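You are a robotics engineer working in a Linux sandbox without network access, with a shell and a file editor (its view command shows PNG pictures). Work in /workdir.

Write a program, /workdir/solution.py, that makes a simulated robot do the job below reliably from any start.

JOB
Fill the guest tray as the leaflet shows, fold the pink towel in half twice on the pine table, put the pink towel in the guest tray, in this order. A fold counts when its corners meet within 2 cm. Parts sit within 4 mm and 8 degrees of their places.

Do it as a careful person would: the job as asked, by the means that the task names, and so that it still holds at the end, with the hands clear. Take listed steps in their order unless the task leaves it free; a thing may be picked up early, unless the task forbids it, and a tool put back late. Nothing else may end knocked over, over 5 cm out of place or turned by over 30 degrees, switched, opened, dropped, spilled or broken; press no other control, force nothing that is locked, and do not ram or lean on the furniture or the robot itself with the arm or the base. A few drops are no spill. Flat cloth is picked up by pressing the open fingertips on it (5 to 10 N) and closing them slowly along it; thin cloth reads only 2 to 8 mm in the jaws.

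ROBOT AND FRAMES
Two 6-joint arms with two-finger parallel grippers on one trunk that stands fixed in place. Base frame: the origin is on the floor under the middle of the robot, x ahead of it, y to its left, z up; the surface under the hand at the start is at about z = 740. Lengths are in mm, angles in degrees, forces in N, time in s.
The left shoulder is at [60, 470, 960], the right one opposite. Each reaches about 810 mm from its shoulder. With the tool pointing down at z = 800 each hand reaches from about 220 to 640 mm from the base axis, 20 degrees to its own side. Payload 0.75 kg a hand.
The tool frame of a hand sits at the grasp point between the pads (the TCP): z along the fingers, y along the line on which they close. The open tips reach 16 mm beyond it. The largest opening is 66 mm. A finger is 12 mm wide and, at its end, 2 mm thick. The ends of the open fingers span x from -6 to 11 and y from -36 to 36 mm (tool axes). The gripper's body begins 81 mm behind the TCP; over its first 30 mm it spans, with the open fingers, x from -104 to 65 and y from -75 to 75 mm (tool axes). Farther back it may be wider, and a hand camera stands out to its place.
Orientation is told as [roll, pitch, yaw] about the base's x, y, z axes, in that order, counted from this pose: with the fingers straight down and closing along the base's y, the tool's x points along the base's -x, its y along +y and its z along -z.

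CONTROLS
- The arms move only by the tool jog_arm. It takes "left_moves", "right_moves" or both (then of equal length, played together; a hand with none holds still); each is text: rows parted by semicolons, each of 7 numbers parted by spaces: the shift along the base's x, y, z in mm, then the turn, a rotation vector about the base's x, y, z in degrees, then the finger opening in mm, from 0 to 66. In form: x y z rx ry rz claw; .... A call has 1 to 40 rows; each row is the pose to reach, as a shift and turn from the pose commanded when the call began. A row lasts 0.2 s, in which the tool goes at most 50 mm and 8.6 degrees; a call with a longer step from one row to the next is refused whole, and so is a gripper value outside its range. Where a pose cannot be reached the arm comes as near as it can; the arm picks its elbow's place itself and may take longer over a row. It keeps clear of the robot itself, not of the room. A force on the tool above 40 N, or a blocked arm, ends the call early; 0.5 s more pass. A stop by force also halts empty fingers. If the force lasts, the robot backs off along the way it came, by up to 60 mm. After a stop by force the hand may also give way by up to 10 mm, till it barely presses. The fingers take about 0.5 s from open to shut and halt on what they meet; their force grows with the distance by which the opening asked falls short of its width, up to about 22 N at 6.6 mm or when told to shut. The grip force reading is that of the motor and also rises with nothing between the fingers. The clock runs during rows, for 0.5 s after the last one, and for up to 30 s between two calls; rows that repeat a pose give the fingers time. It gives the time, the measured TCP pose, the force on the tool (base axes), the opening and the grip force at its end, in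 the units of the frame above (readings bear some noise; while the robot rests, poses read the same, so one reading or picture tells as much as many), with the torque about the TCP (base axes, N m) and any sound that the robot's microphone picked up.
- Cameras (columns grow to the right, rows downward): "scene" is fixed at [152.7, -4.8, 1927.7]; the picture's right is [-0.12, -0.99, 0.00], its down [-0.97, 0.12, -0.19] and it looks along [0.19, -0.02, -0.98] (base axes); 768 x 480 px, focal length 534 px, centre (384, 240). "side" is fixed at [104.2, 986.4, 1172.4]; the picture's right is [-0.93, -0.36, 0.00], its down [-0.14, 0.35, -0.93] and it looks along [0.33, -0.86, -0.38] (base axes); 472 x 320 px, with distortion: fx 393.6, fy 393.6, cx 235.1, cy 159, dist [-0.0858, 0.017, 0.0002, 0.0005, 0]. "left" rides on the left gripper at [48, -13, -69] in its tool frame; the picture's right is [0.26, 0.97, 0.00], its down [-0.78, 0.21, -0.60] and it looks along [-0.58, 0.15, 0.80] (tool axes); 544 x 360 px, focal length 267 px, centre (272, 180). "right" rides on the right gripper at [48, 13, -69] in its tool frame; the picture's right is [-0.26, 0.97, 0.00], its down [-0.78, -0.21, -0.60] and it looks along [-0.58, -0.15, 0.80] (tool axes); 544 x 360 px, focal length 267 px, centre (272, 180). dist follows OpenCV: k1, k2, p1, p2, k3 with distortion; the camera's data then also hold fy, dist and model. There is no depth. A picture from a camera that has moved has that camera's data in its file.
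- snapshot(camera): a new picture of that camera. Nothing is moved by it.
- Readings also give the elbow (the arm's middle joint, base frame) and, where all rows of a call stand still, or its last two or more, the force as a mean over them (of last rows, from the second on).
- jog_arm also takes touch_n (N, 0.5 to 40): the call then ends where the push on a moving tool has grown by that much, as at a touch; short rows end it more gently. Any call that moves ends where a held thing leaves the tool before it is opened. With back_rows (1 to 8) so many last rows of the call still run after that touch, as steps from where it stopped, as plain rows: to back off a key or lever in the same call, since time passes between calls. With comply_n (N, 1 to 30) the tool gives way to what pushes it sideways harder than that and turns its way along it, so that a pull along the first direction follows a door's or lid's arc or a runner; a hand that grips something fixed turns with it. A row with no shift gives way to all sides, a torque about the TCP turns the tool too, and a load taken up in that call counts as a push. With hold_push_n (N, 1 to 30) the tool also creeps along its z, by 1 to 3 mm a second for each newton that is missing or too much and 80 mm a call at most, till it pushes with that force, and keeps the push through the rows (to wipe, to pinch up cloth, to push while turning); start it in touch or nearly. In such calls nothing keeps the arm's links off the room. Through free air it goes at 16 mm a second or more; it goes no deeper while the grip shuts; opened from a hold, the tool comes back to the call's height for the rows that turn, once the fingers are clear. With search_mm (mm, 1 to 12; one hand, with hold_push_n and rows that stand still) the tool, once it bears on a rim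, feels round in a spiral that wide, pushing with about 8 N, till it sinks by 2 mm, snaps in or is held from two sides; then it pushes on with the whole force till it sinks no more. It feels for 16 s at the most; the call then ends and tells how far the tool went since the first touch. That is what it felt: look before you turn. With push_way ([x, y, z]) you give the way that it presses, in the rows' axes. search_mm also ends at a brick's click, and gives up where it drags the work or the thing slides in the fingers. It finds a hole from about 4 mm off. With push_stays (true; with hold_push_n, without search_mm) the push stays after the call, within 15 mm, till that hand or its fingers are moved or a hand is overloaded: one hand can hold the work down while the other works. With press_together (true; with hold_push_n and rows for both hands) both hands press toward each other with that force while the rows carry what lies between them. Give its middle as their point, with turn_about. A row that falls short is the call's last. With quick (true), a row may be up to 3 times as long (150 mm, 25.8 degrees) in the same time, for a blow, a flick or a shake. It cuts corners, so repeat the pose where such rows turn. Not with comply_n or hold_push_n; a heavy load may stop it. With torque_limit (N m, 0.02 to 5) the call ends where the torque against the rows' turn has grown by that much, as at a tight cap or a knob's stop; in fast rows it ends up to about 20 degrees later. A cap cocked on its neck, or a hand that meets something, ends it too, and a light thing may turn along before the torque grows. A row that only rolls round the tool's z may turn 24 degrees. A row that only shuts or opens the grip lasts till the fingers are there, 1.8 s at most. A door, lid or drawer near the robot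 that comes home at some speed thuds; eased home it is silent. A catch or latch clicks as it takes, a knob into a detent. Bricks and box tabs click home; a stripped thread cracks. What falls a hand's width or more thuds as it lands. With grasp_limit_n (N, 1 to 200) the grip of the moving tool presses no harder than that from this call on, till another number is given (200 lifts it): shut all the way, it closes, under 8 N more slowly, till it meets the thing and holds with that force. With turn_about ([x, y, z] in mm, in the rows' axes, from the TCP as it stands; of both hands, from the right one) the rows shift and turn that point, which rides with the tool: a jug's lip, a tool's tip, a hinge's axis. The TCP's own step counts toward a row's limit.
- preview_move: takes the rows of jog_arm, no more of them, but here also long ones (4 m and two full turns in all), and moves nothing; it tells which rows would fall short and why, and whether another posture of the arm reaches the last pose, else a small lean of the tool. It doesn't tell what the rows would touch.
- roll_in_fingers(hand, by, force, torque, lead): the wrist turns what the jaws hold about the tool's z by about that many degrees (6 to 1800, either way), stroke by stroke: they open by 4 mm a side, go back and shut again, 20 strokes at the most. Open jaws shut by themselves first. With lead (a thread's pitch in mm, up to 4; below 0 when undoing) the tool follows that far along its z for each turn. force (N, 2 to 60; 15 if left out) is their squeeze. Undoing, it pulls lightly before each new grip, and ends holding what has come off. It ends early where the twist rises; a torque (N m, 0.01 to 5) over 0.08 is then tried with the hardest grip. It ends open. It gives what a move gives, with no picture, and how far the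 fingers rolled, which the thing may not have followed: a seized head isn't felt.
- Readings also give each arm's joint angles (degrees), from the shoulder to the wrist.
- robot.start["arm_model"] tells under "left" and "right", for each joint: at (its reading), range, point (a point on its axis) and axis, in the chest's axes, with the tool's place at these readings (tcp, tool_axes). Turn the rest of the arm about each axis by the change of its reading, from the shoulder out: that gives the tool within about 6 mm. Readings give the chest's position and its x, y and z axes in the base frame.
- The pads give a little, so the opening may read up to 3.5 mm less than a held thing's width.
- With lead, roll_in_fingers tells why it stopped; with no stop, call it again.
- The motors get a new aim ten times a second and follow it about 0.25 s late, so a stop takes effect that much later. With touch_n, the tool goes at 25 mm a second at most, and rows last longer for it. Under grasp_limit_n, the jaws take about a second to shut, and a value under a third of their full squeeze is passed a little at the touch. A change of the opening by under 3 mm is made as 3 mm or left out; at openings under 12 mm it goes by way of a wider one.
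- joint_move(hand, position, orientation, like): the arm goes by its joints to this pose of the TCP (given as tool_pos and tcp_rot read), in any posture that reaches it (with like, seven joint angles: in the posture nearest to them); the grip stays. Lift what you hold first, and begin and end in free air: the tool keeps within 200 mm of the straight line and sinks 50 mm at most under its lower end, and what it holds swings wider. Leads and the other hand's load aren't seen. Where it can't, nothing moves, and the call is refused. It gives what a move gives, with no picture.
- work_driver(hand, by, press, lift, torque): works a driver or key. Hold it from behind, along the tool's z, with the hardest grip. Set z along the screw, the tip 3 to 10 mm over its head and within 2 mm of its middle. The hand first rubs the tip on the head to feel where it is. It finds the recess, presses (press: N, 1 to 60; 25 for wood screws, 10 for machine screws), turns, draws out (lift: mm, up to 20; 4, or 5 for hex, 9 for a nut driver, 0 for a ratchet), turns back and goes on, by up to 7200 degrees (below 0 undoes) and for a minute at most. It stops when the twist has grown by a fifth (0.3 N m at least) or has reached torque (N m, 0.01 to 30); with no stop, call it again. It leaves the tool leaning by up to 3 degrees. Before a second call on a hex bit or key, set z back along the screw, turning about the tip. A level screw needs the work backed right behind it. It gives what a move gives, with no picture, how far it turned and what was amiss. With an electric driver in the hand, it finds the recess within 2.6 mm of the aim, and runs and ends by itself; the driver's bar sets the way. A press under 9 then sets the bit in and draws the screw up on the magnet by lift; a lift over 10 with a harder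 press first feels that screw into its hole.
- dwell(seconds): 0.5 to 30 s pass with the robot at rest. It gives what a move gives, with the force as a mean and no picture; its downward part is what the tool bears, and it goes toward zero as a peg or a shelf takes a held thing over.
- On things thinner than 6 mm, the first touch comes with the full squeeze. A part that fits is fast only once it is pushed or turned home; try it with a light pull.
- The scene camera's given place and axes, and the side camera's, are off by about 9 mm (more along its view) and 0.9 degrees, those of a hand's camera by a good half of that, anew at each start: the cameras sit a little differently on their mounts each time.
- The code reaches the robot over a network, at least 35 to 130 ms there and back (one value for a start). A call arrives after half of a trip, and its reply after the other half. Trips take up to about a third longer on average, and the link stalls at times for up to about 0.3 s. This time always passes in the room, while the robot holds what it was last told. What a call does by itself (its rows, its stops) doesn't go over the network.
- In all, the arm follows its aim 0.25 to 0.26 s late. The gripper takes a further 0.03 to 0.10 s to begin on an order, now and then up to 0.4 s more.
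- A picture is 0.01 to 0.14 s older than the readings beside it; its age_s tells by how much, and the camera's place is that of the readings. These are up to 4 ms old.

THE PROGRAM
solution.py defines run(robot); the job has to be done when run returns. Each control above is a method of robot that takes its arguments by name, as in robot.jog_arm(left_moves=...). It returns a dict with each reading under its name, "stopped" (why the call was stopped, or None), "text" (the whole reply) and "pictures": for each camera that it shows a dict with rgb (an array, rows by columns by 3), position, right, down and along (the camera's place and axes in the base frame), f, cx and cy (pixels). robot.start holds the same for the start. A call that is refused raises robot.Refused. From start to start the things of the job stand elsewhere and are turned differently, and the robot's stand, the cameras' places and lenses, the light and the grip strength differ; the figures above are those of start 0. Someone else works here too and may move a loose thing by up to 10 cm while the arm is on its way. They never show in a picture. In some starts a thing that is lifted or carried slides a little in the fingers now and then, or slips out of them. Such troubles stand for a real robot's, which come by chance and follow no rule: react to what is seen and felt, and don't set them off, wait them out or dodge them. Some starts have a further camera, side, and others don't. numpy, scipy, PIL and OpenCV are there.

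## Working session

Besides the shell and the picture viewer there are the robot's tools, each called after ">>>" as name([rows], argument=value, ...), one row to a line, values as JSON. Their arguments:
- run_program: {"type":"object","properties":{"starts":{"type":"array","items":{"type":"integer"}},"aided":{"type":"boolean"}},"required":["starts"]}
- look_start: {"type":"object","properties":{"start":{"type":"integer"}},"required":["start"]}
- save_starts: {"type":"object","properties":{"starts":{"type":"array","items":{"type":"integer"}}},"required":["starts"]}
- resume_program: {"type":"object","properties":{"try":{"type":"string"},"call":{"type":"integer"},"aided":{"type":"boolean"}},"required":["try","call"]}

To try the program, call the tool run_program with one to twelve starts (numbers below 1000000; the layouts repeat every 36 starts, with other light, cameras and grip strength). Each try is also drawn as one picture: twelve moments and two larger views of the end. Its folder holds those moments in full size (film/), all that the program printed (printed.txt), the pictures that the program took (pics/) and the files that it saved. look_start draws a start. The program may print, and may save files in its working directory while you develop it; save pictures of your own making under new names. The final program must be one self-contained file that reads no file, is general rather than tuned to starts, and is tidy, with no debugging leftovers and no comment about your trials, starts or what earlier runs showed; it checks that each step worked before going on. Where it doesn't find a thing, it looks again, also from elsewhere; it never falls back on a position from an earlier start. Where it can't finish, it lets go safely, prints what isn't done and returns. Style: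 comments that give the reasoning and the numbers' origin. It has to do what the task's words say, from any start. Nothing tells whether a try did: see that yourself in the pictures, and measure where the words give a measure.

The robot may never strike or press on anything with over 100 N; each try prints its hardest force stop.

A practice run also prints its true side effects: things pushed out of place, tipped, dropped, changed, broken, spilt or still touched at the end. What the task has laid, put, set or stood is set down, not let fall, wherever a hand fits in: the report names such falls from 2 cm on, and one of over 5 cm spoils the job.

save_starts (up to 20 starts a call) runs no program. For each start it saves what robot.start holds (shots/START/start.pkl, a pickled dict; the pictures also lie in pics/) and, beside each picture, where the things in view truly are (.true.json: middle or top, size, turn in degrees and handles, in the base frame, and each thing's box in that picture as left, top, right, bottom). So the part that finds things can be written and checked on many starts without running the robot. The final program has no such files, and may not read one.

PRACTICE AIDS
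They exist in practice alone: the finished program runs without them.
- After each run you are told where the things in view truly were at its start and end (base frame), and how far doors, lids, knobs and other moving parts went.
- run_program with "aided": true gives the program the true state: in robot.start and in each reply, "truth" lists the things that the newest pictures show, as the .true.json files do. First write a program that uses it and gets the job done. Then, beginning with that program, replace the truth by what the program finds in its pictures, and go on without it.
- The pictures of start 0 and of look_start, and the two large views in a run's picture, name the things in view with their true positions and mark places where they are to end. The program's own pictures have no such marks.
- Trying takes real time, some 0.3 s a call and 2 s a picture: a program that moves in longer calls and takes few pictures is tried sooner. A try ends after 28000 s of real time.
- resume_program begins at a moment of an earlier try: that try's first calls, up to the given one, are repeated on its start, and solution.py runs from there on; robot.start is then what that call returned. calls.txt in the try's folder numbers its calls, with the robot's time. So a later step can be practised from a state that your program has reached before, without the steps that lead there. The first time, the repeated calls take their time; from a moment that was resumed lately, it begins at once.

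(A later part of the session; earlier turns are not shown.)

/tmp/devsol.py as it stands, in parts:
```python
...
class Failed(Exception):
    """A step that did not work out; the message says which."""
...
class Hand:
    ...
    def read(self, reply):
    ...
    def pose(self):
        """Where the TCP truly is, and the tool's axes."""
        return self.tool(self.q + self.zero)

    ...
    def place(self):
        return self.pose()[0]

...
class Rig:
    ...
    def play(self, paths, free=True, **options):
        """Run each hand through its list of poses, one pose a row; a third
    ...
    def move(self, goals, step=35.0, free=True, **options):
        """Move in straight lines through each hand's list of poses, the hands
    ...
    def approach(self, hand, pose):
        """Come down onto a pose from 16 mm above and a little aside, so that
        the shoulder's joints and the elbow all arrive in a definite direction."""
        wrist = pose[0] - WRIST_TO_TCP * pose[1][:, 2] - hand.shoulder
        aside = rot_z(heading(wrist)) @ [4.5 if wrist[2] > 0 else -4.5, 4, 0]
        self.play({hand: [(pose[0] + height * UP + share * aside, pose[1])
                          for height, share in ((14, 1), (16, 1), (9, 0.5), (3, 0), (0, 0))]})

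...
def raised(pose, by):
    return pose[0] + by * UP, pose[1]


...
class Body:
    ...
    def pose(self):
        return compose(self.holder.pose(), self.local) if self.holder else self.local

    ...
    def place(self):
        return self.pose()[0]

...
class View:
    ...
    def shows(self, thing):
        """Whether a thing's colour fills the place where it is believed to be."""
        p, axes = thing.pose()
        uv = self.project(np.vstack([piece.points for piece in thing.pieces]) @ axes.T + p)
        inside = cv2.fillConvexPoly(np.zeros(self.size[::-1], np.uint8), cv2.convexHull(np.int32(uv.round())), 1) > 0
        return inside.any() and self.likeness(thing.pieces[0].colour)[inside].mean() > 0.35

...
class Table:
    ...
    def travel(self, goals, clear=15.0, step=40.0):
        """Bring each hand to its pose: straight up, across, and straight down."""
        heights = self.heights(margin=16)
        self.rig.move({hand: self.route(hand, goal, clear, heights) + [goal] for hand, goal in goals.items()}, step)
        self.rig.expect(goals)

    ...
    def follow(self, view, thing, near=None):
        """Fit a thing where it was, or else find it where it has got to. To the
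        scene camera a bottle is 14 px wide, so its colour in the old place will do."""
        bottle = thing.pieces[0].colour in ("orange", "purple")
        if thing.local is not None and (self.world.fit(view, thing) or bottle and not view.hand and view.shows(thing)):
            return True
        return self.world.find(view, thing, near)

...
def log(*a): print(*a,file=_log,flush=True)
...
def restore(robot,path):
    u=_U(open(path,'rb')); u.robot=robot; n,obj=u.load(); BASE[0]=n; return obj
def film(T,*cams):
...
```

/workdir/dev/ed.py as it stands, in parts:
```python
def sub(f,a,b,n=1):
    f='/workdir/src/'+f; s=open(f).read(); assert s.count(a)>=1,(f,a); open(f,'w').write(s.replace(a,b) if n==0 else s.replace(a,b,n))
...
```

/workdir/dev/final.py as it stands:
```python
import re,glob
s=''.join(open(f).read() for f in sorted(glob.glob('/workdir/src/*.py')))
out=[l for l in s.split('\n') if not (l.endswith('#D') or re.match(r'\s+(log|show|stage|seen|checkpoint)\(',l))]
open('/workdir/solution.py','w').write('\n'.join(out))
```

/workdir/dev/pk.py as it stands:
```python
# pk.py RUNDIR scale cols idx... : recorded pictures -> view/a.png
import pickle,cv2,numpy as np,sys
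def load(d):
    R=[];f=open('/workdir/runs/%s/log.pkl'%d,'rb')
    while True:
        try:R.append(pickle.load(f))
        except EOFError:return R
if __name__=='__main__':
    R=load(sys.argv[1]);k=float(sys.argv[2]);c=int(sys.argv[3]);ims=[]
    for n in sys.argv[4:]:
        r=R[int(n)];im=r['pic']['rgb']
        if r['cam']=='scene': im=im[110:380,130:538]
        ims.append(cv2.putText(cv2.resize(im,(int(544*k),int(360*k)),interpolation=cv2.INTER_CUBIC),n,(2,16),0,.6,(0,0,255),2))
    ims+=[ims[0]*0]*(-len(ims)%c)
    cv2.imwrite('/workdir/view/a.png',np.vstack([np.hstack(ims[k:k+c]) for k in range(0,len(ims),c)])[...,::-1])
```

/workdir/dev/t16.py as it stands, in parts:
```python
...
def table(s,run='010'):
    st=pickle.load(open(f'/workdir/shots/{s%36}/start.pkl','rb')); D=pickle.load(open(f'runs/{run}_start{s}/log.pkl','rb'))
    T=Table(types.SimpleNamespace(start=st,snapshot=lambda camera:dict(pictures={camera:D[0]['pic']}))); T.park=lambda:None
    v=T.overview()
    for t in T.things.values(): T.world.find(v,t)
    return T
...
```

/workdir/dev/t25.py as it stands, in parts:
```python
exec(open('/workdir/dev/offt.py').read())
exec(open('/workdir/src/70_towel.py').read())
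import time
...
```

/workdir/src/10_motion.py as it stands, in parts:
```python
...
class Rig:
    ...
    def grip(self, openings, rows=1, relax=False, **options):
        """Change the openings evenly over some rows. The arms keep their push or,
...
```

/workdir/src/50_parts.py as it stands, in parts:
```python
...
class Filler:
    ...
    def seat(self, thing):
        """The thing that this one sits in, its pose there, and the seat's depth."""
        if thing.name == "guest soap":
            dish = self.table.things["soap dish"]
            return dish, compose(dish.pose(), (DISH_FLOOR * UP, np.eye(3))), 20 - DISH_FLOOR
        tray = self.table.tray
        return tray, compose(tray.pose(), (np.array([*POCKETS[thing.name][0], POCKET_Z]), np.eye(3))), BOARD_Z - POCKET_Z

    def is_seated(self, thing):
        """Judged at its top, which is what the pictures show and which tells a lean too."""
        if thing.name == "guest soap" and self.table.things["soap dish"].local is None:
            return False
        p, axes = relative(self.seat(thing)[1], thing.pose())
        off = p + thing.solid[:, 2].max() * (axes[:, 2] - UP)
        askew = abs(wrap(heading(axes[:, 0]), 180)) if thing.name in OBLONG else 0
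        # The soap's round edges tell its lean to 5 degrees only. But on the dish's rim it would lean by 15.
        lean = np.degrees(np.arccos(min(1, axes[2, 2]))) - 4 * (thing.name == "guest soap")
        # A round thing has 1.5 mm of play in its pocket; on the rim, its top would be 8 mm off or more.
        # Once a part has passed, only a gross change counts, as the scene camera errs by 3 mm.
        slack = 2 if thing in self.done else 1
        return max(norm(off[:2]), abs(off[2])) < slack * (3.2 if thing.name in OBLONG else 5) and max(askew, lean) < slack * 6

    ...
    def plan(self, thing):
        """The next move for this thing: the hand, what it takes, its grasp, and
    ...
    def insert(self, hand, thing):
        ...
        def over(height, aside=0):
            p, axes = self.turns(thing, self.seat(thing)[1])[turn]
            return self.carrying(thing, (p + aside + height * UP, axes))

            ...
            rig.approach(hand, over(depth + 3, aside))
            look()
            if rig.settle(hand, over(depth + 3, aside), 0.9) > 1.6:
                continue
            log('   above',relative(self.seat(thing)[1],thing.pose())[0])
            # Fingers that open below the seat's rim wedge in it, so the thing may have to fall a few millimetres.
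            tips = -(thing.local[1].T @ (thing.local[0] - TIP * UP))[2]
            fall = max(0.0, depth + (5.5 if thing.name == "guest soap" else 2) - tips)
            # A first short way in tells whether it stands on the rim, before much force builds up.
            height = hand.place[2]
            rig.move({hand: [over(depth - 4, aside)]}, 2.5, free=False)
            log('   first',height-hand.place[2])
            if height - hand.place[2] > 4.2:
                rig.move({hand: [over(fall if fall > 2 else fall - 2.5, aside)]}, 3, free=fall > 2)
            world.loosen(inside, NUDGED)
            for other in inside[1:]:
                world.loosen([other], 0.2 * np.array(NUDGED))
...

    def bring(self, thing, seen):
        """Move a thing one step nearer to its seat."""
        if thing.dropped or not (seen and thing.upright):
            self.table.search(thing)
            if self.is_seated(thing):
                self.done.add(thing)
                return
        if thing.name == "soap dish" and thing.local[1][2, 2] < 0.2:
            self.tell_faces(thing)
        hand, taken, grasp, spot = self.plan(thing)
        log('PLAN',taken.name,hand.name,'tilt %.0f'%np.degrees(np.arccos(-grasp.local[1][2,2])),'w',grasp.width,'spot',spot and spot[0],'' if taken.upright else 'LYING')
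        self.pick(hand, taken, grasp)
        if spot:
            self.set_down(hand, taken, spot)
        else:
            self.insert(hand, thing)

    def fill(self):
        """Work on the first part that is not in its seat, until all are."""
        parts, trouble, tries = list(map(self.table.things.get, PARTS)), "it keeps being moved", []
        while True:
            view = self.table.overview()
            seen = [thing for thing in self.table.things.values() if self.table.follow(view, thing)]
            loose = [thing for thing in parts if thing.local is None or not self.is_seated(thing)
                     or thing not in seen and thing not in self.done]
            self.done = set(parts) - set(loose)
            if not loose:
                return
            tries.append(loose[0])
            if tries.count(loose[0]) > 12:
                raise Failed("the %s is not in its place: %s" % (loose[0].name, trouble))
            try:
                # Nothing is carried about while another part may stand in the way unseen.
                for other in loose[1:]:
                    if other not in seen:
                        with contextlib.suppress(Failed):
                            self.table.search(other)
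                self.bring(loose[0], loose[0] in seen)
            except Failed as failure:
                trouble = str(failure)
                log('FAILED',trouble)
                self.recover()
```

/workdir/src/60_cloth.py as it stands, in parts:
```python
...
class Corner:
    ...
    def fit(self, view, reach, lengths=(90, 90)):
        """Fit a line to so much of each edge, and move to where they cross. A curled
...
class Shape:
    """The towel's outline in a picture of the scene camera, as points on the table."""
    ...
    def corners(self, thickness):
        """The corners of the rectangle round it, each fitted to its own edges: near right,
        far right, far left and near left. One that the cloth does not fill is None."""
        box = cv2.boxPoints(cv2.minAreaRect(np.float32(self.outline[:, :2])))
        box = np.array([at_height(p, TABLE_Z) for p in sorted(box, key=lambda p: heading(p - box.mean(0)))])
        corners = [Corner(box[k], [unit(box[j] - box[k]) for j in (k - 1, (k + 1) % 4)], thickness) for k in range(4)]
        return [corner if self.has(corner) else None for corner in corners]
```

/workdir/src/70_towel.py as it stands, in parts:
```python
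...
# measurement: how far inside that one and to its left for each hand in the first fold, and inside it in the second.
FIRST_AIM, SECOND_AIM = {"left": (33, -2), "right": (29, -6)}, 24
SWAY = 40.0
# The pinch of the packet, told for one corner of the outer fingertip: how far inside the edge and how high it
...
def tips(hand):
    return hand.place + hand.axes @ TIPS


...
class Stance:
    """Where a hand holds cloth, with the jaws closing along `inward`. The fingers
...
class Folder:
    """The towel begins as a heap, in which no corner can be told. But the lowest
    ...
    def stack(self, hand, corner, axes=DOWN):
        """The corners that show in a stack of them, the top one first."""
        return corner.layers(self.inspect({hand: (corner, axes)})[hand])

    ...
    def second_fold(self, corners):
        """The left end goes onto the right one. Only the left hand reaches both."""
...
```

```bash
cd /workdir; cat > /tmp/t.py <<'E'
import pickle,sys
for s in sys.argv[1:]:
    C=pickle.load(open('/workdir/runs/096_start%s/calls.pkl'%s,'rb')); last={}
    for k,(n,a,r) in enumerate(C):
        for t in r.get('truth') or []:
            if 'top' in t or t['name'] in('pink towel',): continue
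            key=(tuple(round(x) for x in t['centre']),round(t.get('tilt',0)))
            if t['centre'][1]<-250 and last.get(t['name'])!=key: print(s,k,round(r['time']),n,t['name'],t['centre'],t.get('tilt'),t.get('yaw'))
            last[t['name']]=key
E
python3 /tmp/t.py 232; grep -n -v "^   fit" runs/096_start232/log.txt | sed -n 15,75p
```

```text
232 3 5 jog_arm guest tray [445.0, -385.0, 752.0] 0 -90.0
232 5 11 jog_arm leaflet [754.0, -377.0, 873.0] 0 -77.0
232 66 92 jog_arm soap dish [342.0, -264.0, 828.0] 0 -81.0
232 67 93 jog_arm soap dish [347.0, -308.0, 828.0] 0 -83.0
232 68 94 jog_arm soap dish [352.0, -351.0, 828.0] 1 -85.0
232 69 95 jog_arm soap dish [355.0, -394.0, 828.0] 0 -87.0
232 70 96 jog_arm soap dish [360.0, -437.0, 828.0] 1 -88.0
232 71 97 jog_arm soap dish [367.0, -480.0, 827.0] 0 -90.0
232 72 99 jog_arm soap dish [366.0, -482.0, 787.0] 0 -90.0
232 74 101 jog_arm soap dish [366.0, -480.0, 765.0] 0 -90.0
232 76 102 jog_arm soap dish [365.0, -480.0, 762.0] 0 -90.0
232 78 103 jog_arm soap dish [366.0, -480.0, 758.0] 5 -90.0
232 78 103 jog_arm guest tray [446.0, -384.0, 752.0] 0 -90.0
232 126 167 jog_arm guest soap [340.0, -279.0, 799.0] 3 96.0
232 127 168 jog_arm guest soap [345.0, -321.0, 800.0] 3 95.0
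232 128 169 jog_arm guest soap [350.0, -360.0, 800.0] 4 93.0
232 129 170 jog_arm guest soap [356.0, -400.0, 800.0] 4 92.0
232 130 172 jog_arm guest soap [361.0, -440.0, 799.0] 4 91.0
232 131 173 jog_arm guest soap [367.0, -481.0, 799.0] 4 90.0
232 132 174 jog_arm guest soap [366.0, -480.0, 796.0] 5 90.0
232 134 176 jog_arm guest soap [365.0, -478.0, 783.0] 4 90.0
232 136 178 jog_arm guest soap [367.0, -480.0, 783.0] 4 90.0
232 137 179 jog_arm guest soap [367.0, -479.0, 783.0] 4 90.0
232 138 180 jog_arm guest soap [367.0, -480.0, 776.0] 4 90.0
232 139 181 jog_arm guest soap [367.0, -480.0, 771.0] 4 90.0
232 141 182 jog_arm guest soap [368.0, -480.0, 764.0] 5 89.0
232 185 240 jog_arm tumbler [393.0, -266.0, 820.0] 0 -148.0
232 186 241 jog_arm tumbler [417.0, -301.0, 819.0] 1 -151.0
232 187 242 jog_arm tumbler [441.0, -336.0, 820.0] 1 -155.0
232 188 243 jog_arm tumbler [465.0, -373.0, 819.0] 0 -158.0
232 189 244 jog_arm tumbler [488.0, -409.0, 820.0] 0 -162.0
232 190 246 jog_arm tumbler [512.0, -443.0, 819.0] 0 -165.0
232 191 247 jog_arm tumbler [535.0, -479.0, 819.0] 1 -168.0
232 193 249 jog_arm tumbler [537.0, -480.0, 798.0] 0 -169.0
232 195 250 jog_arm tumbler [535.0, -480.0, 789.0] 1 -169.0
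232 196 251 jog_arm tumbler [535.0, -480.0, 789.0] 0 -169.0
232 198 253 jog_arm soap dish [367.0, -480.0, 758.0] 5 -90.0
232 246 316 jog_arm guest shampoo [384.0, -274.0, 823.0] 0 22.0
232 247 317 jog_arm guest shampoo [397.0, -312.0, 825.0] 0 18.0
232 248 318 jog_arm guest shampoo [408.0, -350.0, 822.0] 0 14.0
232 249 319 jog_arm guest shampoo [425.0, -387.0, 826.0] 1 10.0
232 250 321 jog_arm guest shampoo [432.0, -425.0, 822.0] 0 6.0
232 251 322 jog_arm guest shampoo [444.0, -463.0, 823.0] 0 2.0
232 252 323 jog_arm guest shampoo [458.0, -500.0, 824.0] 1 -2.0
232 253 324 jog_arm guest shampoo [458.0, -500.0, 817.0] 0 -2.0
232 255 326 jog_arm guest shampoo [457.0, -500.0, 793.0] 0 -2.0
232 257 328 jog_arm guest shampoo [458.0, -501.0, 793.0] 0 -2.0
232 258 329 jog_arm guest shampoo [458.0, -502.0, 787.0] 0 -2.0
232 259 330 jog_arm guest shampoo [458.0, -502.0, 784.0] 0 -2.0
232 311 400 jog_arm guest lotion [385.0, -252.0, 878.0] 1 23.0
232 312 401 jog_arm guest lotion [400.0, -295.0, 878.0] 0 23.0
232 313 403 jog_arm guest lotion [415.0, -336.0, 878.0] 1 24.0
232 314 404 jog_arm guest lotion [429.0, -376.0, 879.0] 1 24.0
232 315 405 jog_arm guest lotion [443.0, -418.0, 878.0] 1 24.0
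232 316 406 jog_arm guest lotion [459.0, -459.0, 877.0] 1 24.0
232 317 407 jog_arm guest lotion [460.0, -459.0, 848.0] 1 24.0
232 318 409 jog_arm guest lotion [459.0, -459.0, 815.0] 1 24.0
232 320 410 jog_arm guest lotion [459.0, -458.0, 793.0] 1 24.0
232 322 412 jog_arm guest lotion [459.0, -458.0, 786.0] 1 24.0
232 323 413 jog_arm guest lotion [460.0, -459.0, 785.0] 1 24.0
232 325 415 jog_arm guest lotion [460.0, -458.0, 784.0] 0 24.0
232 325 415 jog_arm guest tray [447.0, -384.0, 752.0] 0 -90.0
65:LOOK 13 left t=36.4 call 25
68:LOOK 14 left t=41.8 call 30
70:   hold 55.3 [-0.5  0.2  0.4] [ 0.1 -0.1  0.1]
71:LOOK 15 left t=58.2 call 43
73:   hold 55.3 [-0. -0.  0.] [0.1 0.2 0. ]
74:LOOK 16 left t=62.1 call 47
76:LOOK 17 scene t=68.7 call 49
83:PLAN soap dish right tilt 8 w 56 spot None 
84:LOOK 18 right t=73.2 call 51
88:LOOK 19 right t=75.0 call 53
91:LOOK 20 right t=82.5 call 59
93:   hold 55.6 [-0.4  0.2  0.3] [-0.3 -0.2 -0. ]
94:LOOK 21 right t=98.7 call 73
97:   hold 55.6 [-0.  0. -0.] [ 0. -0.  0.]
98:LOOK 22 right t=100.6 call 75
101:   hold 55.6 [-0.  0.  0.] [-0.  0.  0.]
102:   above [-0.3  0.2  9.5]
103:   first 3.196790132772094
104:LOOK 23 right t=101.9 call 77
107:   hold 55.6 [-0. -0.  0.] [-0. -0.  0.]
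108:   down [-1.7  0.1  6.4] 6.6983421816506565
109:LOOK 24 right t=104.6 call 80
112:   released [-2.2 -0.2  2.4]
113:LOOK 25 scene t=107.3 call 82
120:PLAN guest soap left tilt 0 w 40 spot [312.  -4. 740.] 
121:LOOK 26 left t=111.0 call 84
124:LOOK 27 left t=112.7 call 86
127:LOOK 28 left t=117.2 call 90
129:   hold 39.3 [-0.4  0.2 -0.3] [ 0.   0.5 -0.1]
130:LOOK 29 left t=133.8 call 104
132:   hold 39.3 [ 0.1 -0.  -0. ] [-0.  -0.3  0.2]
133:LOOK 30 left t=137.9 call 108
135:LOOK 31 scene t=144.4 call 110
142:PLAN guest soap right tilt 16 w 40 spot None 
143:LOOK 32 right t=149.9 call 112
146:LOOK 33 right t=151.7 call 114
149:LOOK 34 right t=156.0 call 118
151:   hold 39.3 [-0.5  0.2  0.2] [ 0.1  0.3 -0.2]
152:LOOK 35 right t=173.8 call 133
156:   hold 39.3 [-0. -0.  0.] [ 0.1  0.  -0.1]
157:LOOK 36 right t=175.7 call 135
161:   hold 39.3 [0. 0. 0.] [-0.   0.1  0.1]
162:   above [ 1.9 -0.3 18.7]
163:   first 6.422934154749214
164:LOOK 37 right t=181.2 call 140
168:   hold 39.3 [ 0.  0. -0.] [0.1 0.1 0. ]
169:   down [0.5 0.3 7.1] 6.688958677914412
170:LOOK 38 right t=183.7 call 143
174:   released [-0.4  0.1  0.3]
175:LOOK 39 scene t=186.4 call 145
182:PLAN tumbler left tilt 0 w 56 spot [316.  36. 740.] 
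183:LOOK 40 left t=191.3 call 147
187:LOOK 41 left t=193.1 call 149
190:LOOK 42 left t=197.6 call 153
192:   hold 53.7 [ 0.2 -0.   0.4] [ 0.  -0.3 -0.3]
193:LOOK 43 left t=207.7 call 162
196:   hold 53.7 [-0.   0.1  0.1] [-0.1  0.  -0. ]
197:LOOK 44 left t=212.0 call 166
200:LOOK 45 scene t=216.1 call 168
207:PLAN tumbler right tilt 8 w 56 spot None 
208:LOOK 46 right t=221.4 call 170
```

```bash
cd /workdir; for d in runs/096_* runs/087_* runs/084_*; do awk -v d=$d '/^PLAN/{p=$2" "$3; t=$6} /above/{a=$0} /first/{f=$2} /   down/{dn=$0} /released/{ if (p=="soap dish") print substr(d,6), "tilt",t, a, substr(f,1,4), substr(dn,1,32), $0}' $d/log.txt; done; sed -n 83,112p runs/096_start232/log.txt; python3 - <<'E'
import pickle
C=pickle.load(open('/workdir/runs/096_start232/calls.pkl','rb'))
for k in range(50,62):
    n,a,r=C[k]; print(k,n,r.get('right_tool_pos'),r.get('right_tcp_rot'),r.get('right_width'),r.get('right_contact_force'),[t['centre'] for t in r.get('truth') or [] if t['name']=='soap dish'], len(a.get('right_moves','').split(';')))
E
```

```text
096_start217 tilt 8    above [0.4 0.4 9.3] 5.97    down [-0.5 -0.  -0.5] 0.0    released [-0.2  0.2 -0.6]
096_start220 tilt 0    above [-0.1  0.7  9.2] 5.88    down [-0.1 -1.1 -0.1] 0.44553    released [ 0.9 -0.6 -1. ]
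096_start223 tilt 8    above [ 0.1 -0.4  9.1] 6.82    down [-0.1 -0.1 -0. ] 0.0    released [-0.4  0.1 -0. ]
096_start226 tilt 0    above [-0.6  0.2  9.7] 6.58    down [ 0.6 -0.1 -1.1] 0.0    released [ 0.5  0.1 -1.5]
096_start229 tilt 0    above [ 0.4 -0.2 10.3] 8.67    down [-0.7 -0.9 -1. ] 0.0    released [-0.9 -0.7 -1.1]
096_start232 tilt 8    above [-0.3  0.2  9.5] 3.19    down [-1.7  0.1  6.4] 6.69834    released [-2.2 -0.2  2.4]
096_start235 tilt 8    above [-0.  -0.1 10.5] 5.89    down [ 1.   0.3 -1.4] 0.0    released [ 0.8  0.7 -1.3]
096_start238 tilt 0    above [-0.1  0.8  9.2] 6.64    down [-0.5 -0.7  0.9] 0.0    released [-0.3 -0.5  0.9]
096_start241 tilt 0    above [0.8 0.2 9.5] 6.97    down [ 0.3 -0.6 -0.7] 0.0    released [ 0.1 -0.4 -0.5]
096_start244 tilt 0    above [-0.1 -0.3  9.2] 5.50    down [ 0.2 -0.5 -0.6] 0.0    released [-0.2 -0.2 -0.3]
096_start247 tilt 0    above [0.6 0.5 9.8] 6.42    down [ 0.6 -1.  -0.8] 0.0    released [ 0.6 -0.7 -1. ]
096_start250 tilt 0    above [-0.5  0.2  9.4] 6.14    down [-0.4 -0.1 -0.5] 0.0    released [-0.3 -0.  -0.6]
087_start182 tilt 0    above [-0.7 -0.4 10. ] 6.83    down [-0.3 -0.3 -0.3] 0.41672    released [-0.  -0.3 -0.5]
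087_start185 tilt 0    above [ 0.2 -0.5  9.5] 6.62    down [-0.9 -1.8 -0.4] 0.0    released [-0.9 -1.6 -0.5]
087_start188 tilt 8    above [0.3 0.3 9.9] 7.11    down [ 0.4 -0.5 -1.4] 0.0    released [-0.  -0.3 -1.4]
087_start192 tilt 0    above [ 0.  -0.2 10. ] 7.98    down [-1.5 -0.4 -0.4] 0.0    released [-1.6 -0.  -0.1]
087_start195 tilt 0    above [ 0.8 -0.5 10.3] 7.74    down [ 0.1 -0.5 -1.3] 0.0    released [-0.3 -0.2 -1.4]
087_start198 tilt 16    above [-0.4 -0.  11. ] 7.91    down [-1.3 -0.1 -0.2] 0.0    released [-1.1 -0.1 -0.4]
087_start201 tilt 0    above [-0.8 -0.1  9.4] 6.26    down [-1.9 -0.8 -0.4] 0.93864    released [-1.8 -0.8 -0.6]
087_start203 tilt 0    above [-0.6 -0.4 10.6] 8.25    down [ 0.5  0.2 -0.7] 0.0    released [ 0.4  0.4 -0.6]
087_start204 tilt 0    above [-0.7  0.  11.2] 9.26    down [-0.6 -1.6 -0.7] 0.0    released [-0.9 -1.4 -0.8]
087_start206 tilt 0    above [-0.1 -0.8  9.8] 6.02    down [-0.4 -1.  -0.4] 1.51765    released [-1.4 -1.8 -1. ]
087_start209 tilt 0    above [-0.5  0.7  9. ] 5.79    down [ 0.3 -0.8 -0.5] 0.0    released [ 0.2 -0.8 -0.7]
087_start212 tilt 8    above [-0.1 -0.6 10. ] 7.07    down [-0.2 -0.4 -0.2] 0.0    released [-0.9 -1.3 -0.3]
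084_start109 tilt 8    above [-0.4 -0.3 11.2] 8.32    down [-0.1 -1.4 -0.5] 0.0    released [ 0.3 -1.2 -0.3]
084_start112 tilt 0    above [-0.2 -0.3  9.3] 5.87    down [ 0.9 -0.4 -0.4] 0.0    released [ 1.3 -0.3 -0.7]
084_start138 tilt 0    above [ 0.2 -0.4 10.7] 8.24    down [-0.2 -0.6 -0.4] 0.0    released [ 0.  -0.4 -0.6]
084_start144 tilt 0    above [1.4 0.8 9.7] 7.78    down [-0.7 -0.2  0.1] 0.10224    released [-0.3 -1.2 -0.1]
084_start147 tilt 8    above [-0.6 -0.1  9.7] 7.11    down [-0.7 -1.2  0.4] 0.0    released [-1.  -1.1  0.1]
084_start150 tilt 0    above [-0.4 -0.1  9.7] 6.69    down [-1.3 -1.6 -0.6] 0.0    released [-1.  -1.4 -0.7]
084_start150 tilt 0    above [-0.3 -0.3  9.9] 6.57    down [-1.8 -1.4 -0.8] 0.0    released [-1.2 -1.3 -0.5]
084_start155 tilt 8    above [-0.1 -0.7 10.4] 6.60    down [0.4 0.4 0.6] 0.26871275    released [ 0.4  0.6 -0.6]
084_start158 tilt 0    above [-0.3  0.6  9.9] 7.09    down [ 0.9 -0.7 -0.7] 0.0    released [ 0.8 -0.5 -0.5]
084_start161 tilt 8    above [0.1 0.6 9.1] 5.23    down [-1.6 -0.4 -0.3] 0.0    released [-1.3 -0.4 -0.6]
084_start164 tilt 0    above [-0.3  0.3  9.8] 6.58    down [ 1.  -1.  -1.2] 0.0    released [ 0.8 -0.8 -1.3]
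PLAN soap dish right tilt 8 w 56 spot None 
LOOK 18 right t=73.2 call 51
   fit guest tray False 12/15/37 chi 0.4 sd 0.22 
   fit guest lotion True 33/34/34 chi 0.3 sd 0.30 err [-1.4  0.1 -0.5] tilt 0.1/0
   fit soap dish True 67/67/67 chi 1.9 sd 0.20 err [-1.5  0.4 -0. ] yaw -0.5 tilt 0.0/0
LOOK 19 right t=75.0 call 53
   fit guest tray False 13/15/26 chi 2.1 sd 0.35 
   fit soap dish True 70/70/70 chi 0.4 sd 0.22 err [-1.5  0.4 -0. ] yaw -0.4 tilt 0.1/0
LOOK 20 right t=82.5 call 59
   fit soap dish True 63/63/81 chi 0.7 sd 0.46 err [-1.6  0.9  0.9] yaw 0.1 tilt 0.1/0
   hold 55.6 [-0.4  0.2  0.3] [-0.3 -0.2 -0. ]
LOOK 21 right t=98.7 call 73
   fit guest tray True 129/130/384 chi 0.9 sd 0.33 err [-2.8  0.3  0.1] yaw -0.2 tilt 0.1/0
   fit soap dish True 63/63/81 chi 0.1 sd 0.53 err [-2.5  0.5 -0.6] yaw -0.2 tilt 0.2/0
   hold 55.6 [-0.  0. -0.] [ 0. -0.  0.]
LOOK 22 right t=100.6 call 75
   fit guest tray True 242/252/411 chi 0.9 sd 0.38 err [-2.8  0.2  0.1] yaw -0.1 tilt 0.1/0
   fit soap dish True 62/63/81 chi 0.1 sd 0.38 err [-2.4 -0.3 -0.4] yaw 0.1 tilt 0.2/0
   hold 55.6 [-0.  0.  0.] [-0.  0.  0.]
   above [-0.3  0.2  9.5]
   first 3.196790132772094
LOOK 23 right t=101.9 call 77
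   fit guest tray True 243/249/418 chi 0.5 sd 0.39 err [-2.1  0.1  0.1] yaw -0.2 tilt 0.1/0
   fit soap dish True 62/63/81 chi 0.1 sd 0.47 err [-2.  -0.5 -0.5] yaw -0.0 tilt 0.1/0
   hold 55.6 [-0. -0.  0.] [-0. -0.  0.]
   down [-1.7  0.1  6.4] 6.6983421816506565
LOOK 24 right t=104.6 call 80
   fit guest tray True 257/263/368 chi 9.0 sd 0.37 err [-2.8 -0.8  0.1] yaw -0.2 tilt 0.1/0
   fit soap dish True 68/68/68 chi 7.4 sd 0.17 err [-2.3 -0.6 -0.7] yaw -0.5 tilt 4.6/5
   released [-2.2 -0.2  2.4]
50 jog_arm [313.3, -43.9, 840.2] [-1.0, -8.1, 22.8] 66.0 [-3.9, -8.5, 0.2] [[315.0, -42.0, 750.0]] 18
51 snapshot None None None None [[315.0, -42.0, 750.0]] 1
52 jog_arm [318.5, -43.6, 785.5] [-1.1, -8.1, 22.6] 66.0 [1.8, 2.3, 2.8] [[315.0, -42.0, 750.0]] 5
53 snapshot None None None None [[315.0, -42.0, 750.0]] 1
54 jog_arm [317.0, -46.0, 764.8] [-1.6, -7.4, 22.4] 66.0 [-0.8, -2.9, 2.9] [[315.0, -42.0, 750.0]] 2
55 jog_arm [318.2, -36.0, 776.9] [-0.3, -8.7, 22.9] 66.0 [-2.8, 1.4, 20.1] [[315.0, -41.0, 750.0]] 5
56 jog_arm [320.4, -47.7, 758.5] [-1.6, -7.6, 22.3] 66.0 [0.7, 2.7, 3.7] [[316.0, -42.0, 750.0]] 5
57 jog_arm [319.9, -47.7, 757.2] [-1.4, -7.7, 22.3] 55.6 [-1.4, -1.0, 3.8] [[317.0, -47.0, 750.0]] 4
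58 jog_arm [320.3, -49.7, 771.6] [-1.7, -7.5, 22.2] 55.6 [3.2, 5.9, -4.2] [[317.0, -49.0, 764.0]] 2
59 snapshot None None None None [[317.0, -49.0, 764.0]] 1
60 jog_arm [320.8, -47.3, 803.8] [-1.5, -7.4, 22.3] 55.6 [-1.0, -1.9, -4.9] [[318.0, -46.0, 797.0]] 3
61 jog_arm [320.7, -49.5, 835.0] [-1.4, -7.9, 22.1] 55.6 [-0.1, 0.6, -5.4] [[317.0, -49.0, 828.0]] 3
```

```bash
cd /workdir; cat dev/ears.py; python3 dev/ears.py 096 2; grep -h -A8 "TRIAL" runs/087_*/log.txt | grep TRIAL | head -3; for d in runs/087_*; do grep -h "TRIAL\|SEEN1\|before" $d/log.txt | cut -c1-120; done | head -80
```

```text
import sys,cv2,numpy as np,glob,re,os; sys.path.insert(0,'dev')
from pk import load
ims=[]
for d in sorted(glob.glob('runs/%s_start*'%sys.argv[1])):
    R=None; tr=''
    for l in open(d+'/log.txt'):
        if l.startswith('LOOK'): n=int(l.split()[1])
        if l.startswith('TRIAL'): t=eval(l[6:]); tr=' '.join(str(t[k]) for k in ('aside','depth','brush','h2') if k in t)
        if re.match(r'  SEEN[%s]'%sys.argv[2],l):
            R=R or load(os.path.basename(d)); im=cv2.resize(R[n]['pic']['rgb'][10:270,170:470],None,fx=.7,fy=.7,interpolation=cv2.INTER_AREA)
            ims.append(cv2.putText(im,'%s S%s %s'%(d.split('start')[1],l[6],tr),(2,12),0,.42,(0,0,255),1))
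ims+=[ims[0]*0]*(-len(ims)%8)
cv2.imwrite('view/a.png',np.vstack([np.hstack(ims[k:k+8]) for k in range(0,len(ims),8)])[...,::-1])
TRIAL {'ry': -3, 'in2': 27, 'landr': 27}
TRIAL {'ry': -3, 'in2': 27, 'landr': 30}
TRIAL {'ry': -3, 'in2': 32, 'landr': 30}
TRIAL {'ry': -3, 'in2': 27, 'landr': 27}
  SEEN1 5 [[4,2]] true 5 [[4,-5],[2,0]]
  SEEN1 20 [[-7,19],[-7,18],[-8,17]] true 21 [[-10,15],[0,-3]]
  before [328, -10, 3] [[-3, 4, 5], [-11, -3, 14], [-12, 3, 19]] max 12
TRIAL {'ry': -3, 'in2': 27, 'landr': 30}
  SEEN1 4 [[2,3]] true 4 [[2,-5],[1,-1]]
  SEEN1 8 [[0,8],[-2,7],[-2,6]] true 7 [[-5,3],[-3,-4]]
  before [330, -19, 3] [[-3, 3, 5], [-2, -2, 12], [-2, 12, 23]] max 14
TRIAL {'ry': -3, 'in2': 32, 'landr': 30}
  SEEN1 5 [[-1,5]] true 11 [[1,-8],[-4,2]]
  SEEN1 10 [[2,10],[2,9],[1,8]] true 9 [[-2,5],[-2,-4]]
  before [321, -15, 3] [[-5, 9, 6], [-4, -4, 12], [-8, 14, 17]] max 18
TRIAL {'ry': -3, 'in2': 27, 'landr': 27}
  SEEN1 5 [[5,2]] true 3 [[6,3],[5,6]]
  SEEN1 34 [[-9,33],[-9,33],[-10,31]] true 35 [[-9,35],[-1,1]]
TRIAL {'ry': -3, 'in2': 32, 'landr': 27}
  SEEN1 9 [[3,8]] true 11 [[5,2],[4,13]]
  SEEN1 18 [[5,17],[4,17],[3,16]] true 16 [[4,20],[1,4]]
  before [335, 2, 3] [[-2, 10, 6], [-6, 0, 13], [-8, 10, 19]] max 13
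TRIAL {'ry': -3, 'in2': 32, 'landr': 27}
  SEEN1 2 [[-2,1]] true 8 [[5,0],[-1,6]]
  SEEN1 8 [[-2,7],[-2,7],[-3,6]] true 7 [[-2,9],[-1,2]]
TRIAL {'ry': -3, 'in2': 27, 'landr': 30}
  SEEN1 6 [[5,3]] true 9 [[2,-3],[6,5]]
  SEEN1 19 [[-5,18],[-5,18],[-6,16]] true 19 [[-6,16],[-1,-2]]
TRIAL {'ry': -3, 'in2': 27, 'landr': 30}
  SEEN1 5 [[4,3]] true 8 [[6,-4],[6,4]]
  SEEN1 8 [[-3,7],[-4,7],[-5,6]] true 7 [[-5,4],[-2,-2]]
  before [333, -6, 3] [[-2, 7, 5], [2, -7, 13], [-6, 13, 25]] max 22
TRIAL {'ry': -7, 'in2': 27, 'landr': 30}
  SEEN1 4 [[4,-1]] true 1 [[8,-2],[7,-1]]
  SEEN1 7 [[-2,6],[-2,6],[-3,5]] true 6 [[-3,3],[-4,-3]]
  before [331, -8, 3] [[-4, 0, 5], [-7, -5, 13], [-8, 8, 23]] max 13
TRIAL {'ry': -3, 'in2': 32, 'landr': 27}
  SEEN1 8 [[-7,4]] true 8 [[-3,4],[-9,9]]
  SEEN1 18 [[-4,17],[-6,16],[-6,15]] true 18 [[-14,20],[-10,2]]
TRIAL {'ry': -3, 'in2': 32, 'landr': 27}
  SEEN1 1 [[1,0]] true 6 [[3,3],[-2,7]]
  SEEN1 13 [[-6,11],[-6,11],[-8,9]] true 13 [[-16,14],[-10,2]]
  before [322, -5, 3] [[-7, 4, 6], [4, -2, 14], [-4, 10, 20]] max 14
TRIAL {'ry': -7, 'in2': 27, 'landr': 27}
  SEEN1 7 [[0,-7]] true 9 [[-6,8],[-2,0]]
  SEEN1 16 [[-2,16],[-2,15],[-3,14]] true 15 [[-11,19],[-8,4]]
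TRIAL {'ry': -3, 'in2': 27, 'landr': 27}
  SEEN1 7 [[6,3]] true 11 [[-9,9],[2,9]]
  SEEN1 21 [[-7,20],[-7,20],[-8,19]] true 18 [[-17,24],[-13,6]]
TRIAL {'ry': -7, 'in2': 32, 'landr': 30}
  SEEN1 2 [[1,2]] true 6 [[-1,-5],[-3,1]]
  SEEN1 13 [[-4,12],[-4,11],[-5,10]] true 11 [[-7,9],[-3,-1]]
TRIAL {'ry': -7, 'in2': 32, 'landr': 27}
  SEEN1 7 [[6,-4]] true 3 [[-2,-6],[0,-4]]
  SEEN1 19 [[-4,18],[-4,18],[-5,17]] true 16 [[-6,15],[-3,-1]]
  before [333, -11, 3] [[0, 0, 6], [-5, 3, 10], [-12, 13, 17]] max 18
TRIAL {'ry': -3, 'in2': 27, 'landr': 27}
  SEEN1 7 [[2,-6]] true 4 [[10,2],[6,0]]
  SEEN1 13 [[-8,10],[-8,10],[-10,8]] true 13 [[-13,14],[-5,4]]
TRIAL {'ry': -3, 'in2': 32, 'landr': 30}
  SEEN1 7 [[7,1]] true 5 [[12,1],[10,6]]
  SEEN1 8 [[8,0]] true 5 [[12,1],[10,6]]
  SEEN1 16 [[-5,15],[-5,15],[-6,13]] true 17 [[-10,19],[-4,3]]
  before [336, -5, 3] [[-3, 4, 5], [-1, -3, 18], [-6, 10, 18]] max 14
TRIAL {'ry': -7, 'in2': 27, 'landr': 27}
  SEEN1 5 [[4,-2]] true 1 [[8,-5],[8,-4]]
  SEEN1 20 [[-11,17],[-13,16],[-13,15]] true 19 [[-7,10],[5,-5]]
TRIAL {'ry': -7, 'in2': 27, 'landr': 30}
  SEEN1 4 [[4,2]] true 8 [[6,-5],[4,3]]
  SEEN1 21 [[-10,18],[-13,17],[-14,15]] true 17 [[-8,11],[2,-3]]
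  before [335, -19, 7] [[-6, 4, 7], [14, -4, 9], [-4, 13, 10]] max 25
TRIAL {'ry': -7, 'in2': 32, 'landr': 27}
  SEEN1 7 [[-6,-2]] true 7 [[-11,-1],[-17,2]]
  SEEN1 17 [[-3,17],[-3,17],[-4,15]] true 15 [[-15,14],[-16,-1]]
  before [316, -9, 3] [[-7, 2, 7], [2, -3, 16], [-3, 7, 25]] max 11
TRIAL {'ry': -3, 'in2': 32, 'landr': 27}
  SEEN1 7 [[-4,6]] true 11 [[-5,-2],[-11,7]]
  SEEN1 24 [[-8,23],[-8,23],[-9,21]] true 23 [[-20,20],[-14,-2]]
  before [321, -5, 3] [[-7, 9, 4], [-4, 9, 13], [-11, 20, 22]] max 23
TRIAL {'ry': -7, 'in2': 32, 'landr': 27}
  SEEN1 3 [[-3,1]] true 5 [[-9,-1],[-12,3]]
  SEEN1 13 [[2,13],[1,13],[-1,11]] true 12 [[-11,11],[-11,-1]]
  before [317, -11, 3] [[-6, 4, 4], [-6, -7, 14], [-8, 8, 21]] max 15
```

View /workdir/view/a.png

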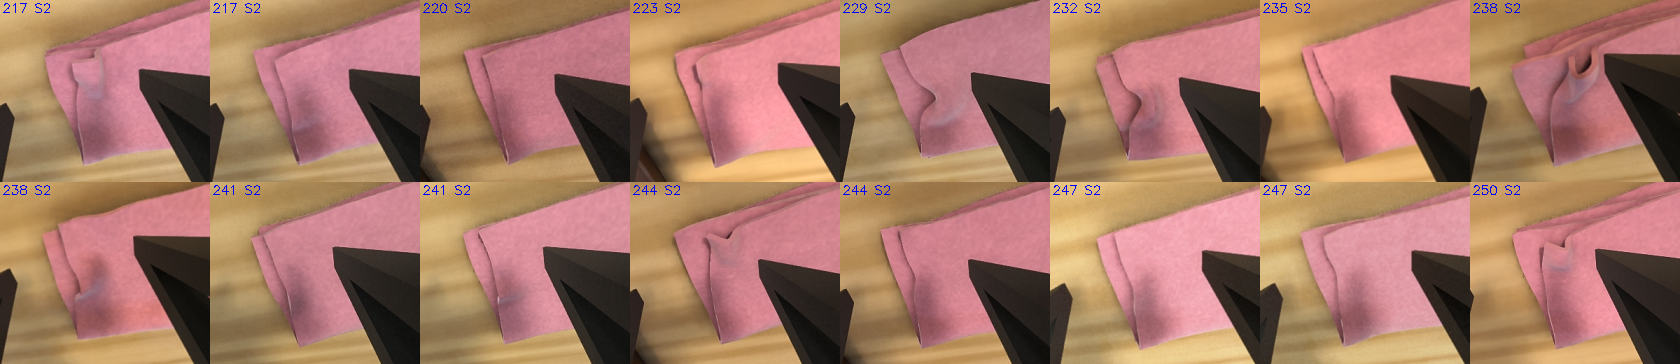

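```bash
cd /workdir; for d in runs/096_* runs/087_* runs/084_*; do awk '/^PLAN/{p=$2" "$3} /fit soap dish True/{t=$NF} /released/{ if (p=="soap dish" || p=="guest soap") printf "%s ", t}' $d/log.txt; done; echo; grep -h "fit soap dish True" runs/096_*/log.txt runs/087_*/log.txt | awk '{print $NF}' | awk -F/ '$2==0{print $1}' | sort -n | tail -8 | tr '\n' ' '; echo; for d in runs/096_* runs/087_*; do sed -n '/FILLED/,$p' $d/log.txt | grep "fit soap dish" | tail -1;  done
```

```text
0.6/0 0.5/0 0.3/0 0.1/0 0.3/0 0.2/0 0.5/0 0.3/0 0.2/0 0.1/0 4.6/5 4.8/5 0.2/0 0.6/0 0.4/0 0.5/0 0.3/0 0.1/0 0.5/0 0.3/0 0.2/0 0.5/0 0.2/0 0.3/0 0.3/0 0.1/0 0.3/0 0.4/0 0.4/0 0.4/0 0.3/0 0.2/0 0.5/0 0.7/0 0.6/0 0.4/0 0.2/0 0.3/0 0.3/0 0.2/0 0.4/0 0.2/0 0.1/0 0.1/0 0.3/0 0.4/0 0.4/0 0.2/0 0.1/0 0.0/0 0.3/0 0.1/0 0.1/0 0.4/0 0.2/0 0.4/0 0.3/0 0.3/0 0.2/0 0.1/0 0.4/0 1.4/0 0.2/0 0.2/0 0.0/0 0.3/0 0.5/0 0.1/0 0.3/0 0.4/0 0.5/0 
1.2 1.6 1.9 2.2 2.4 2.4 3.1 3.6 
   fit soap dish True 33/33/33 chi 1.0 sd 0.18 err [6.1 2.4 3.3] yaw 0.8 tilt 0.9/0
   fit soap dish True 45/45/45 chi 0.5 sd 0.18 err [-1.6  1.7  0.3] yaw 0.3 tilt 0.6/0
   fit soap dish True 53/53/53 chi 0.0 sd 0.15 err [11.8  3.  -1.6] yaw 0.4 tilt 0.2/0
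   fit soap dish True 44/44/44 chi 0.2 sd 0.14 err [ 4.3  1.1 -1.7] yaw 0.0 tilt 0.6/0
   fit soap dish True 54/54/54 chi 0.3 sd 0.13 err [ 0.9  1.  -0.3] yaw 0.1 tilt 0.4/0
   fit soap dish True 48/48/48 chi 0.8 sd 0.17 err [-3.1 -1.3 -1.1] yaw 0.0 tilt 0.4/0
   fit soap dish True 53/53/53 chi 0.5 sd 0.15 err [-1.7 -0.8 -0.3] yaw -0.1 tilt 0.5/0
   fit soap dish True 38/38/42 chi 0.4 sd 0.14 err [-7.3 -7.3  0.1] yaw -0.1 tilt 0.4/0
   fit soap dish True 34/34/46 chi 0.9 sd 0.16 err [ 2.1  1.9 -0.8] yaw -0.2 tilt 0.4/0
   fit soap dish True 23/23/35 chi 1.4 sd 0.31 err [-2.  -0.1 -0.3] yaw 0.0 tilt 0.5/0
   fit soap dish True 26/26/40 chi 0.1 sd 0.11 err [ 3.7  0.8 -0.3] yaw -0.1 tilt 0.2/0
   fit soap dish True 39/39/50 chi 0.3 sd 0.19 err [-2.6  2.5 -0. ] yaw 0.4 tilt 0.1/0
   fit soap dish True 15/15/32 chi 0.7 sd 0.07 err [ 9.1 -1.1 -0.5] yaw 0.1 tilt 0.2/0
   fit soap dish True 26/26/43 chi 0.2 sd 0.15 err [ 7.7 -1.4 -1.1] yaw -0.9 tilt 0.2/0
   fit soap dish True 15/15/30 chi 0.5 sd 0.20 err [-3.4 -1.3  3.4] yaw 2.1 tilt 1.2/0
```

```bash
cd /workdir; cat > /tmp/e2.py <<'E'
exec(open('/workdir/dev/ed.py').read())
f='50_parts.py'
sub(f,'''        # The soap's round edges tell its lean to 5 degrees only. But on the dish's rim it would lean by 15.
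        lean = np.degrees(np.arccos(min(1, axes[2, 2]))) - 4 * (thing.name == "guest soap")
''','''        # With one end on the rim of its seat the dish leans by 5 degrees, and the soap, which shows a lean less well, by 15.
        lean = np.degrees(np.arccos(min(1, axes[2, 2]))) + {"soap dish": 3, "guest soap": -4}.get(thing.name, 0)
''')
sub(f,'''max(askew, lean) < slack * 6''','''max(askew, lean) < slack * 6''')
sub(f,'''            # A first short way in tells''','''            if fall > depth - 3:
                raise Failed("the %s is held too low to be let go inside its seat" % thing.name)
            # A first short way in tells''')
sub(f,'''    def bring(self, thing, seen):
        """Move a thing one step nearer to its seat."""
        if thing.dropped or not (seen and thing.upright):''','''    def bring(self, thing, sure):
        """Move a thing one step nearer to its seat. Unless its pose is sure, it is first looked at from close by."""
        if thing.dropped or not (sure and thing.upright):''')
sub(f,'''    def fill(self):''','''    def follow(self, view, thing):
        """With the soap in it, too little of the dish shows from afar to seek it anew. But it is where the soap is."""
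        soap = self.table.things["guest soap"]
        if thing.name == "soap dish" and soap.local is not None and self.is_seated(soap) and view.shows(soap):
            self.world.fit(view, thing)
            return True
        return self.table.follow(view, thing)

    def fill(self):''')
sub(f,'if self.table.follow(view, thing)]\n            loose','if self.follow(view, thing)]\n            loose')
sub(f,'''            self.done = set(parts) - set(loose)
''','''            doubtful, self.done = doubtful | self.done, set(parts) - set(loose)
''')
sub(f,'''"it keeps being moved", []
''','''"it keeps being moved", []
        doubtful = set()                     # parts that seem to have left their seats, or for which a step has failed
''')
sub(f,'''                self.bring(loose[0], loose[0] in seen)
            except Failed as failure:
                trouble = str(failure)
''','''                self.bring(loose[0], loose[0] in seen and loose[0] not in doubtful)
                doubtful = set()
            except Failed as failure:
                trouble, doubtful = str(failure), {loose[0]}
''')
f='70_towel.py'
sub(f,'{"left": (33, -2), "right": (29, -6)}, 24\nSWAY = 40.0','{"left": (33, 1), "right": (30, -6)}, 27\n# How far the second fold\'s arch bows aside. Less turns a corner in, and more pleats the top layer.\nSWAY = 38.0')
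E
python3 /tmp/e2.py; sed -n '/def follow(self, view, thing):/,$p' src/50_parts.py
cat > dev/exp36.py <<'E'
MEET=99
N=int(os.getcwd().split('/')[-1][:3]) if 'start' in os.getcwd() else 88
SWAY=52.0
CK={192:'087_start192/ck_fold1_2'}
def stk(F,hand,corner,axes=None):
    if corner.place[1]>200: corner.place=np.array([313.,423,740]); return np.array([corner.place+[-4,19,0]]*3+[corner.place])-[-4,19,0]*np.ones((4,1))
    return np.array([[318.,-12,740]]*4)
Folder.stack=stk
def checkpoint(*a): pass
def smooth(F,height,aside,push=0,frm=70,to=-12):
    L=F.rig.left; along,back=F.lowest.edges[::-1]; c=np.array([318.,-12,740])+aside*along
    axes=F.plan(L,Stance(c+30*back,back,(15,10,5,0,-5,-10),-1,height=24))[0]
    F.table.travel({L:(*over(c+frm*back,axes,60),0)},15)
    F.rig.approach(L,over(c+frm*back,axes,height+1))
    path=[over(c+d*back,axes,height) for d in np.linspace(frm,to,9)]
    if push: F.rig.play({L:path[:1]*3+path},False,hold_push_n=push,push_way=[0,0,-1])
    else: F.rig.play({L:path},False)
    log('smooth',height,aside,push,tips(L),L.force)
    F.rig.move({L:[(*raised(L.pose(),110),44)]},40); film(F.table,'left'); log(stack())
@guarded
def run(robot):
    s=int(os.getcwd().split('start')[-1])
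    F=restore(robot,'/workdir/runs/%s.pkl'%CK[s])
    F.second_fold(Shape(F.world.scene).corners(12))
    L=F.rig.left; F.rig.move({L:[raised(L.pose(),70)]},50); film(F.table,'left'); log(stack(True))
    smooth(F,27,12); smooth(F,23,12); smooth(F,20,12)
E
bash dev/build.sh dev/exp36.py
```

```text
    def follow(self, view, thing):
        """With the soap in it, too little of the dish shows from afar to seek it anew. But it is where the soap is."""
        soap = self.table.things["guest soap"]
        if thing.name == "soap dish" and soap.local is not None and self.is_seated(soap) and view.shows(soap):
            self.world.fit(view, thing)
            return True
        return self.table.follow(view, thing)

    def fill(self):
        """Work on the first part that is not in its seat, until all are."""
        parts, trouble, tries = list(map(self.table.things.get, PARTS)), "it keeps being moved", []
        doubtful = set()                     # parts that seem to have left their seats, or for which a step has failed
        while True:
            view = self.table.overview()
            seen = [thing for thing in self.table.things.values() if self.follow(view, thing)]
            loose = [thing for thing in parts if thing.local is None or not self.is_seated(thing)
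                     or thing not in seen and thing not in self.done]
            doubtful, self.done = doubtful | self.done, set(parts) - set(loose)
            if not loose:
                return
            tries.append(loose[0])
            if tries.count(loose[0]) > 12:
                raise Failed("the %s is not in its place: %s" % (loose[0].name, trouble))
            try:
                # Nothing is carried about while another part may stand in the way unseen.
                for other in loose[1:]:
                    if other not in seen:
                        with contextlib.suppress(Failed):
                            self.table.search(other)
                self.bring(loose[0], loose[0] in seen and loose[0] not in doubtful)
                doubtful = set()
            except Failed as failure:
                trouble, doubtful = str(failure), {loose[0]}
                log('FAILED',trouble)
                self.recover()
```

```bash
cd /workdir; cat > /tmp/e3.py <<'E'
exec(open('/workdir/dev/ed.py').read())
s=open('/workdir/src/10_motion.py').read()
if not s.startswith('"""'):
    open('/workdir/src/10_motion.py','w').write('''"""Fill the guest tray, fold the pink towel in half twice, and lay it in the tray.

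The arms' readings are off by several degrees, which is more than the seats and
the folds allow. So every outline that a camera sees is used to correct one common
belief about the arms, the cameras and the things, and each step is checked by eye
and by the grip. A step that has failed is done again from how things then lie.
Lengths are in mm and angles in degrees, in the base frame unless told otherwise.
"""
'''+s)
E
python3 /tmp/e3.py; python3 dev/final.py; awk '{ if (length($0)>130) print NR": "length($0)": "$0}' solution.py
```

```text
428: 142:     "guest soap": [Piece("yellow", [ring(z, 33 - k, 20 - k, 6 - k) for z, k in ((0, 4), (1.2, 1.2), (4, 0), (20, 0), (22.8, 1.2), (24, 4))])],
937: 143:                 trials.append((score * (1 if upright else 0.9) + second, thing.local, np.maximum(spread, TIPPED) if thing.on_edge else spread))
1066: 132:         wood, pink, white = ((sample(view.likeness(colour), uv) > 0.5) & view.within(uv, 0) for colour in ("wood", "pink", "white"))
1218: 134:             for side, tilt, along, out, opening in itertools.product((-1, 1), range(10, 81, 10), (0, 15), (0, 4), (OPEN, width + 12)):
1222: 136:                     yield Grasp(0.3 * abs(tilt - 45) + along + 3 * out + 0.3 * (OPEN - opening), point, axes, width, min(opening, OPEN))
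1454: 133:         inside = [tray] + [other for other in map(self.table.things.get, PARTS) if other.local is not None and self.is_seated(other)]
1665: 131:                     line = np.linalg.solve(terms.T @ (weights[:, None] * terms) + np.diag([0, 400]), terms.T @ (weights * offsets))
1726: 136:             profile = np.median(sample(shade, self.view.project(line + np.arange(-12, 13)[:, None] * (rot_z(turn + 90) @ way))), axis=0)
1941: 132:         self.rig.move({hand: [(hand.place + brush * way + 2 * UP, hand.axes), (hand.place + (brush + 8) * way + 60 * UP, hand.axes)]
1981: 134:         inside = CELL * ndimage.distance_transform_edt(self.table.towel & (self.table.heights(heap=0, margin=20) < TABLE_Z + BOARD_Z))
1992: 132:                         self.rig.play({hand: [(*pose, opening) for opening in openings]}, False, hold_push_n=8, push_way=[0, 0, -1])
2086: 145:             self.swing_pair(axes, *((410 + x, 380 + slack / 3 + z, span - slack) for x, z in ([(60, -40)] * 2 + [(-50, 30)] * 2) * 2 + [(0, 0)]))
2105: 143:         end = Stance(self.home + [200, LENGTH / 2 + taker.side * (LENGTH / 2 - 21), 0], level([-1, -taker.side, 0]), (6, 12, 0), -1, height=25)
2157: 144:         found = {hand: corner.fit(self.world.look(hand.name), 16, (44, 80) if hand is rig.left else (80, 44)) for hand, corner in lower.items()}
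2190: 145:                     Stance(middle + (STRIP_ASIDE - 4 - self.skew / 2) * along + SECOND_AIM * back, back, (15, 10, 5, 0, -5, -10), -1, height=20))
2230: 139:         below = [edge + depth * inward + aside * np.cross(inward, UP) + LAYER * UP for depth in (25, 30, 35) for aside in range(-20, 6, 5)]
2243: 137:         self.rig.move({right: [(right.place - back * inward + up * UP, right.axes) for back, up in ((18, 6), (30, 60))]}, 12, free=False)
```

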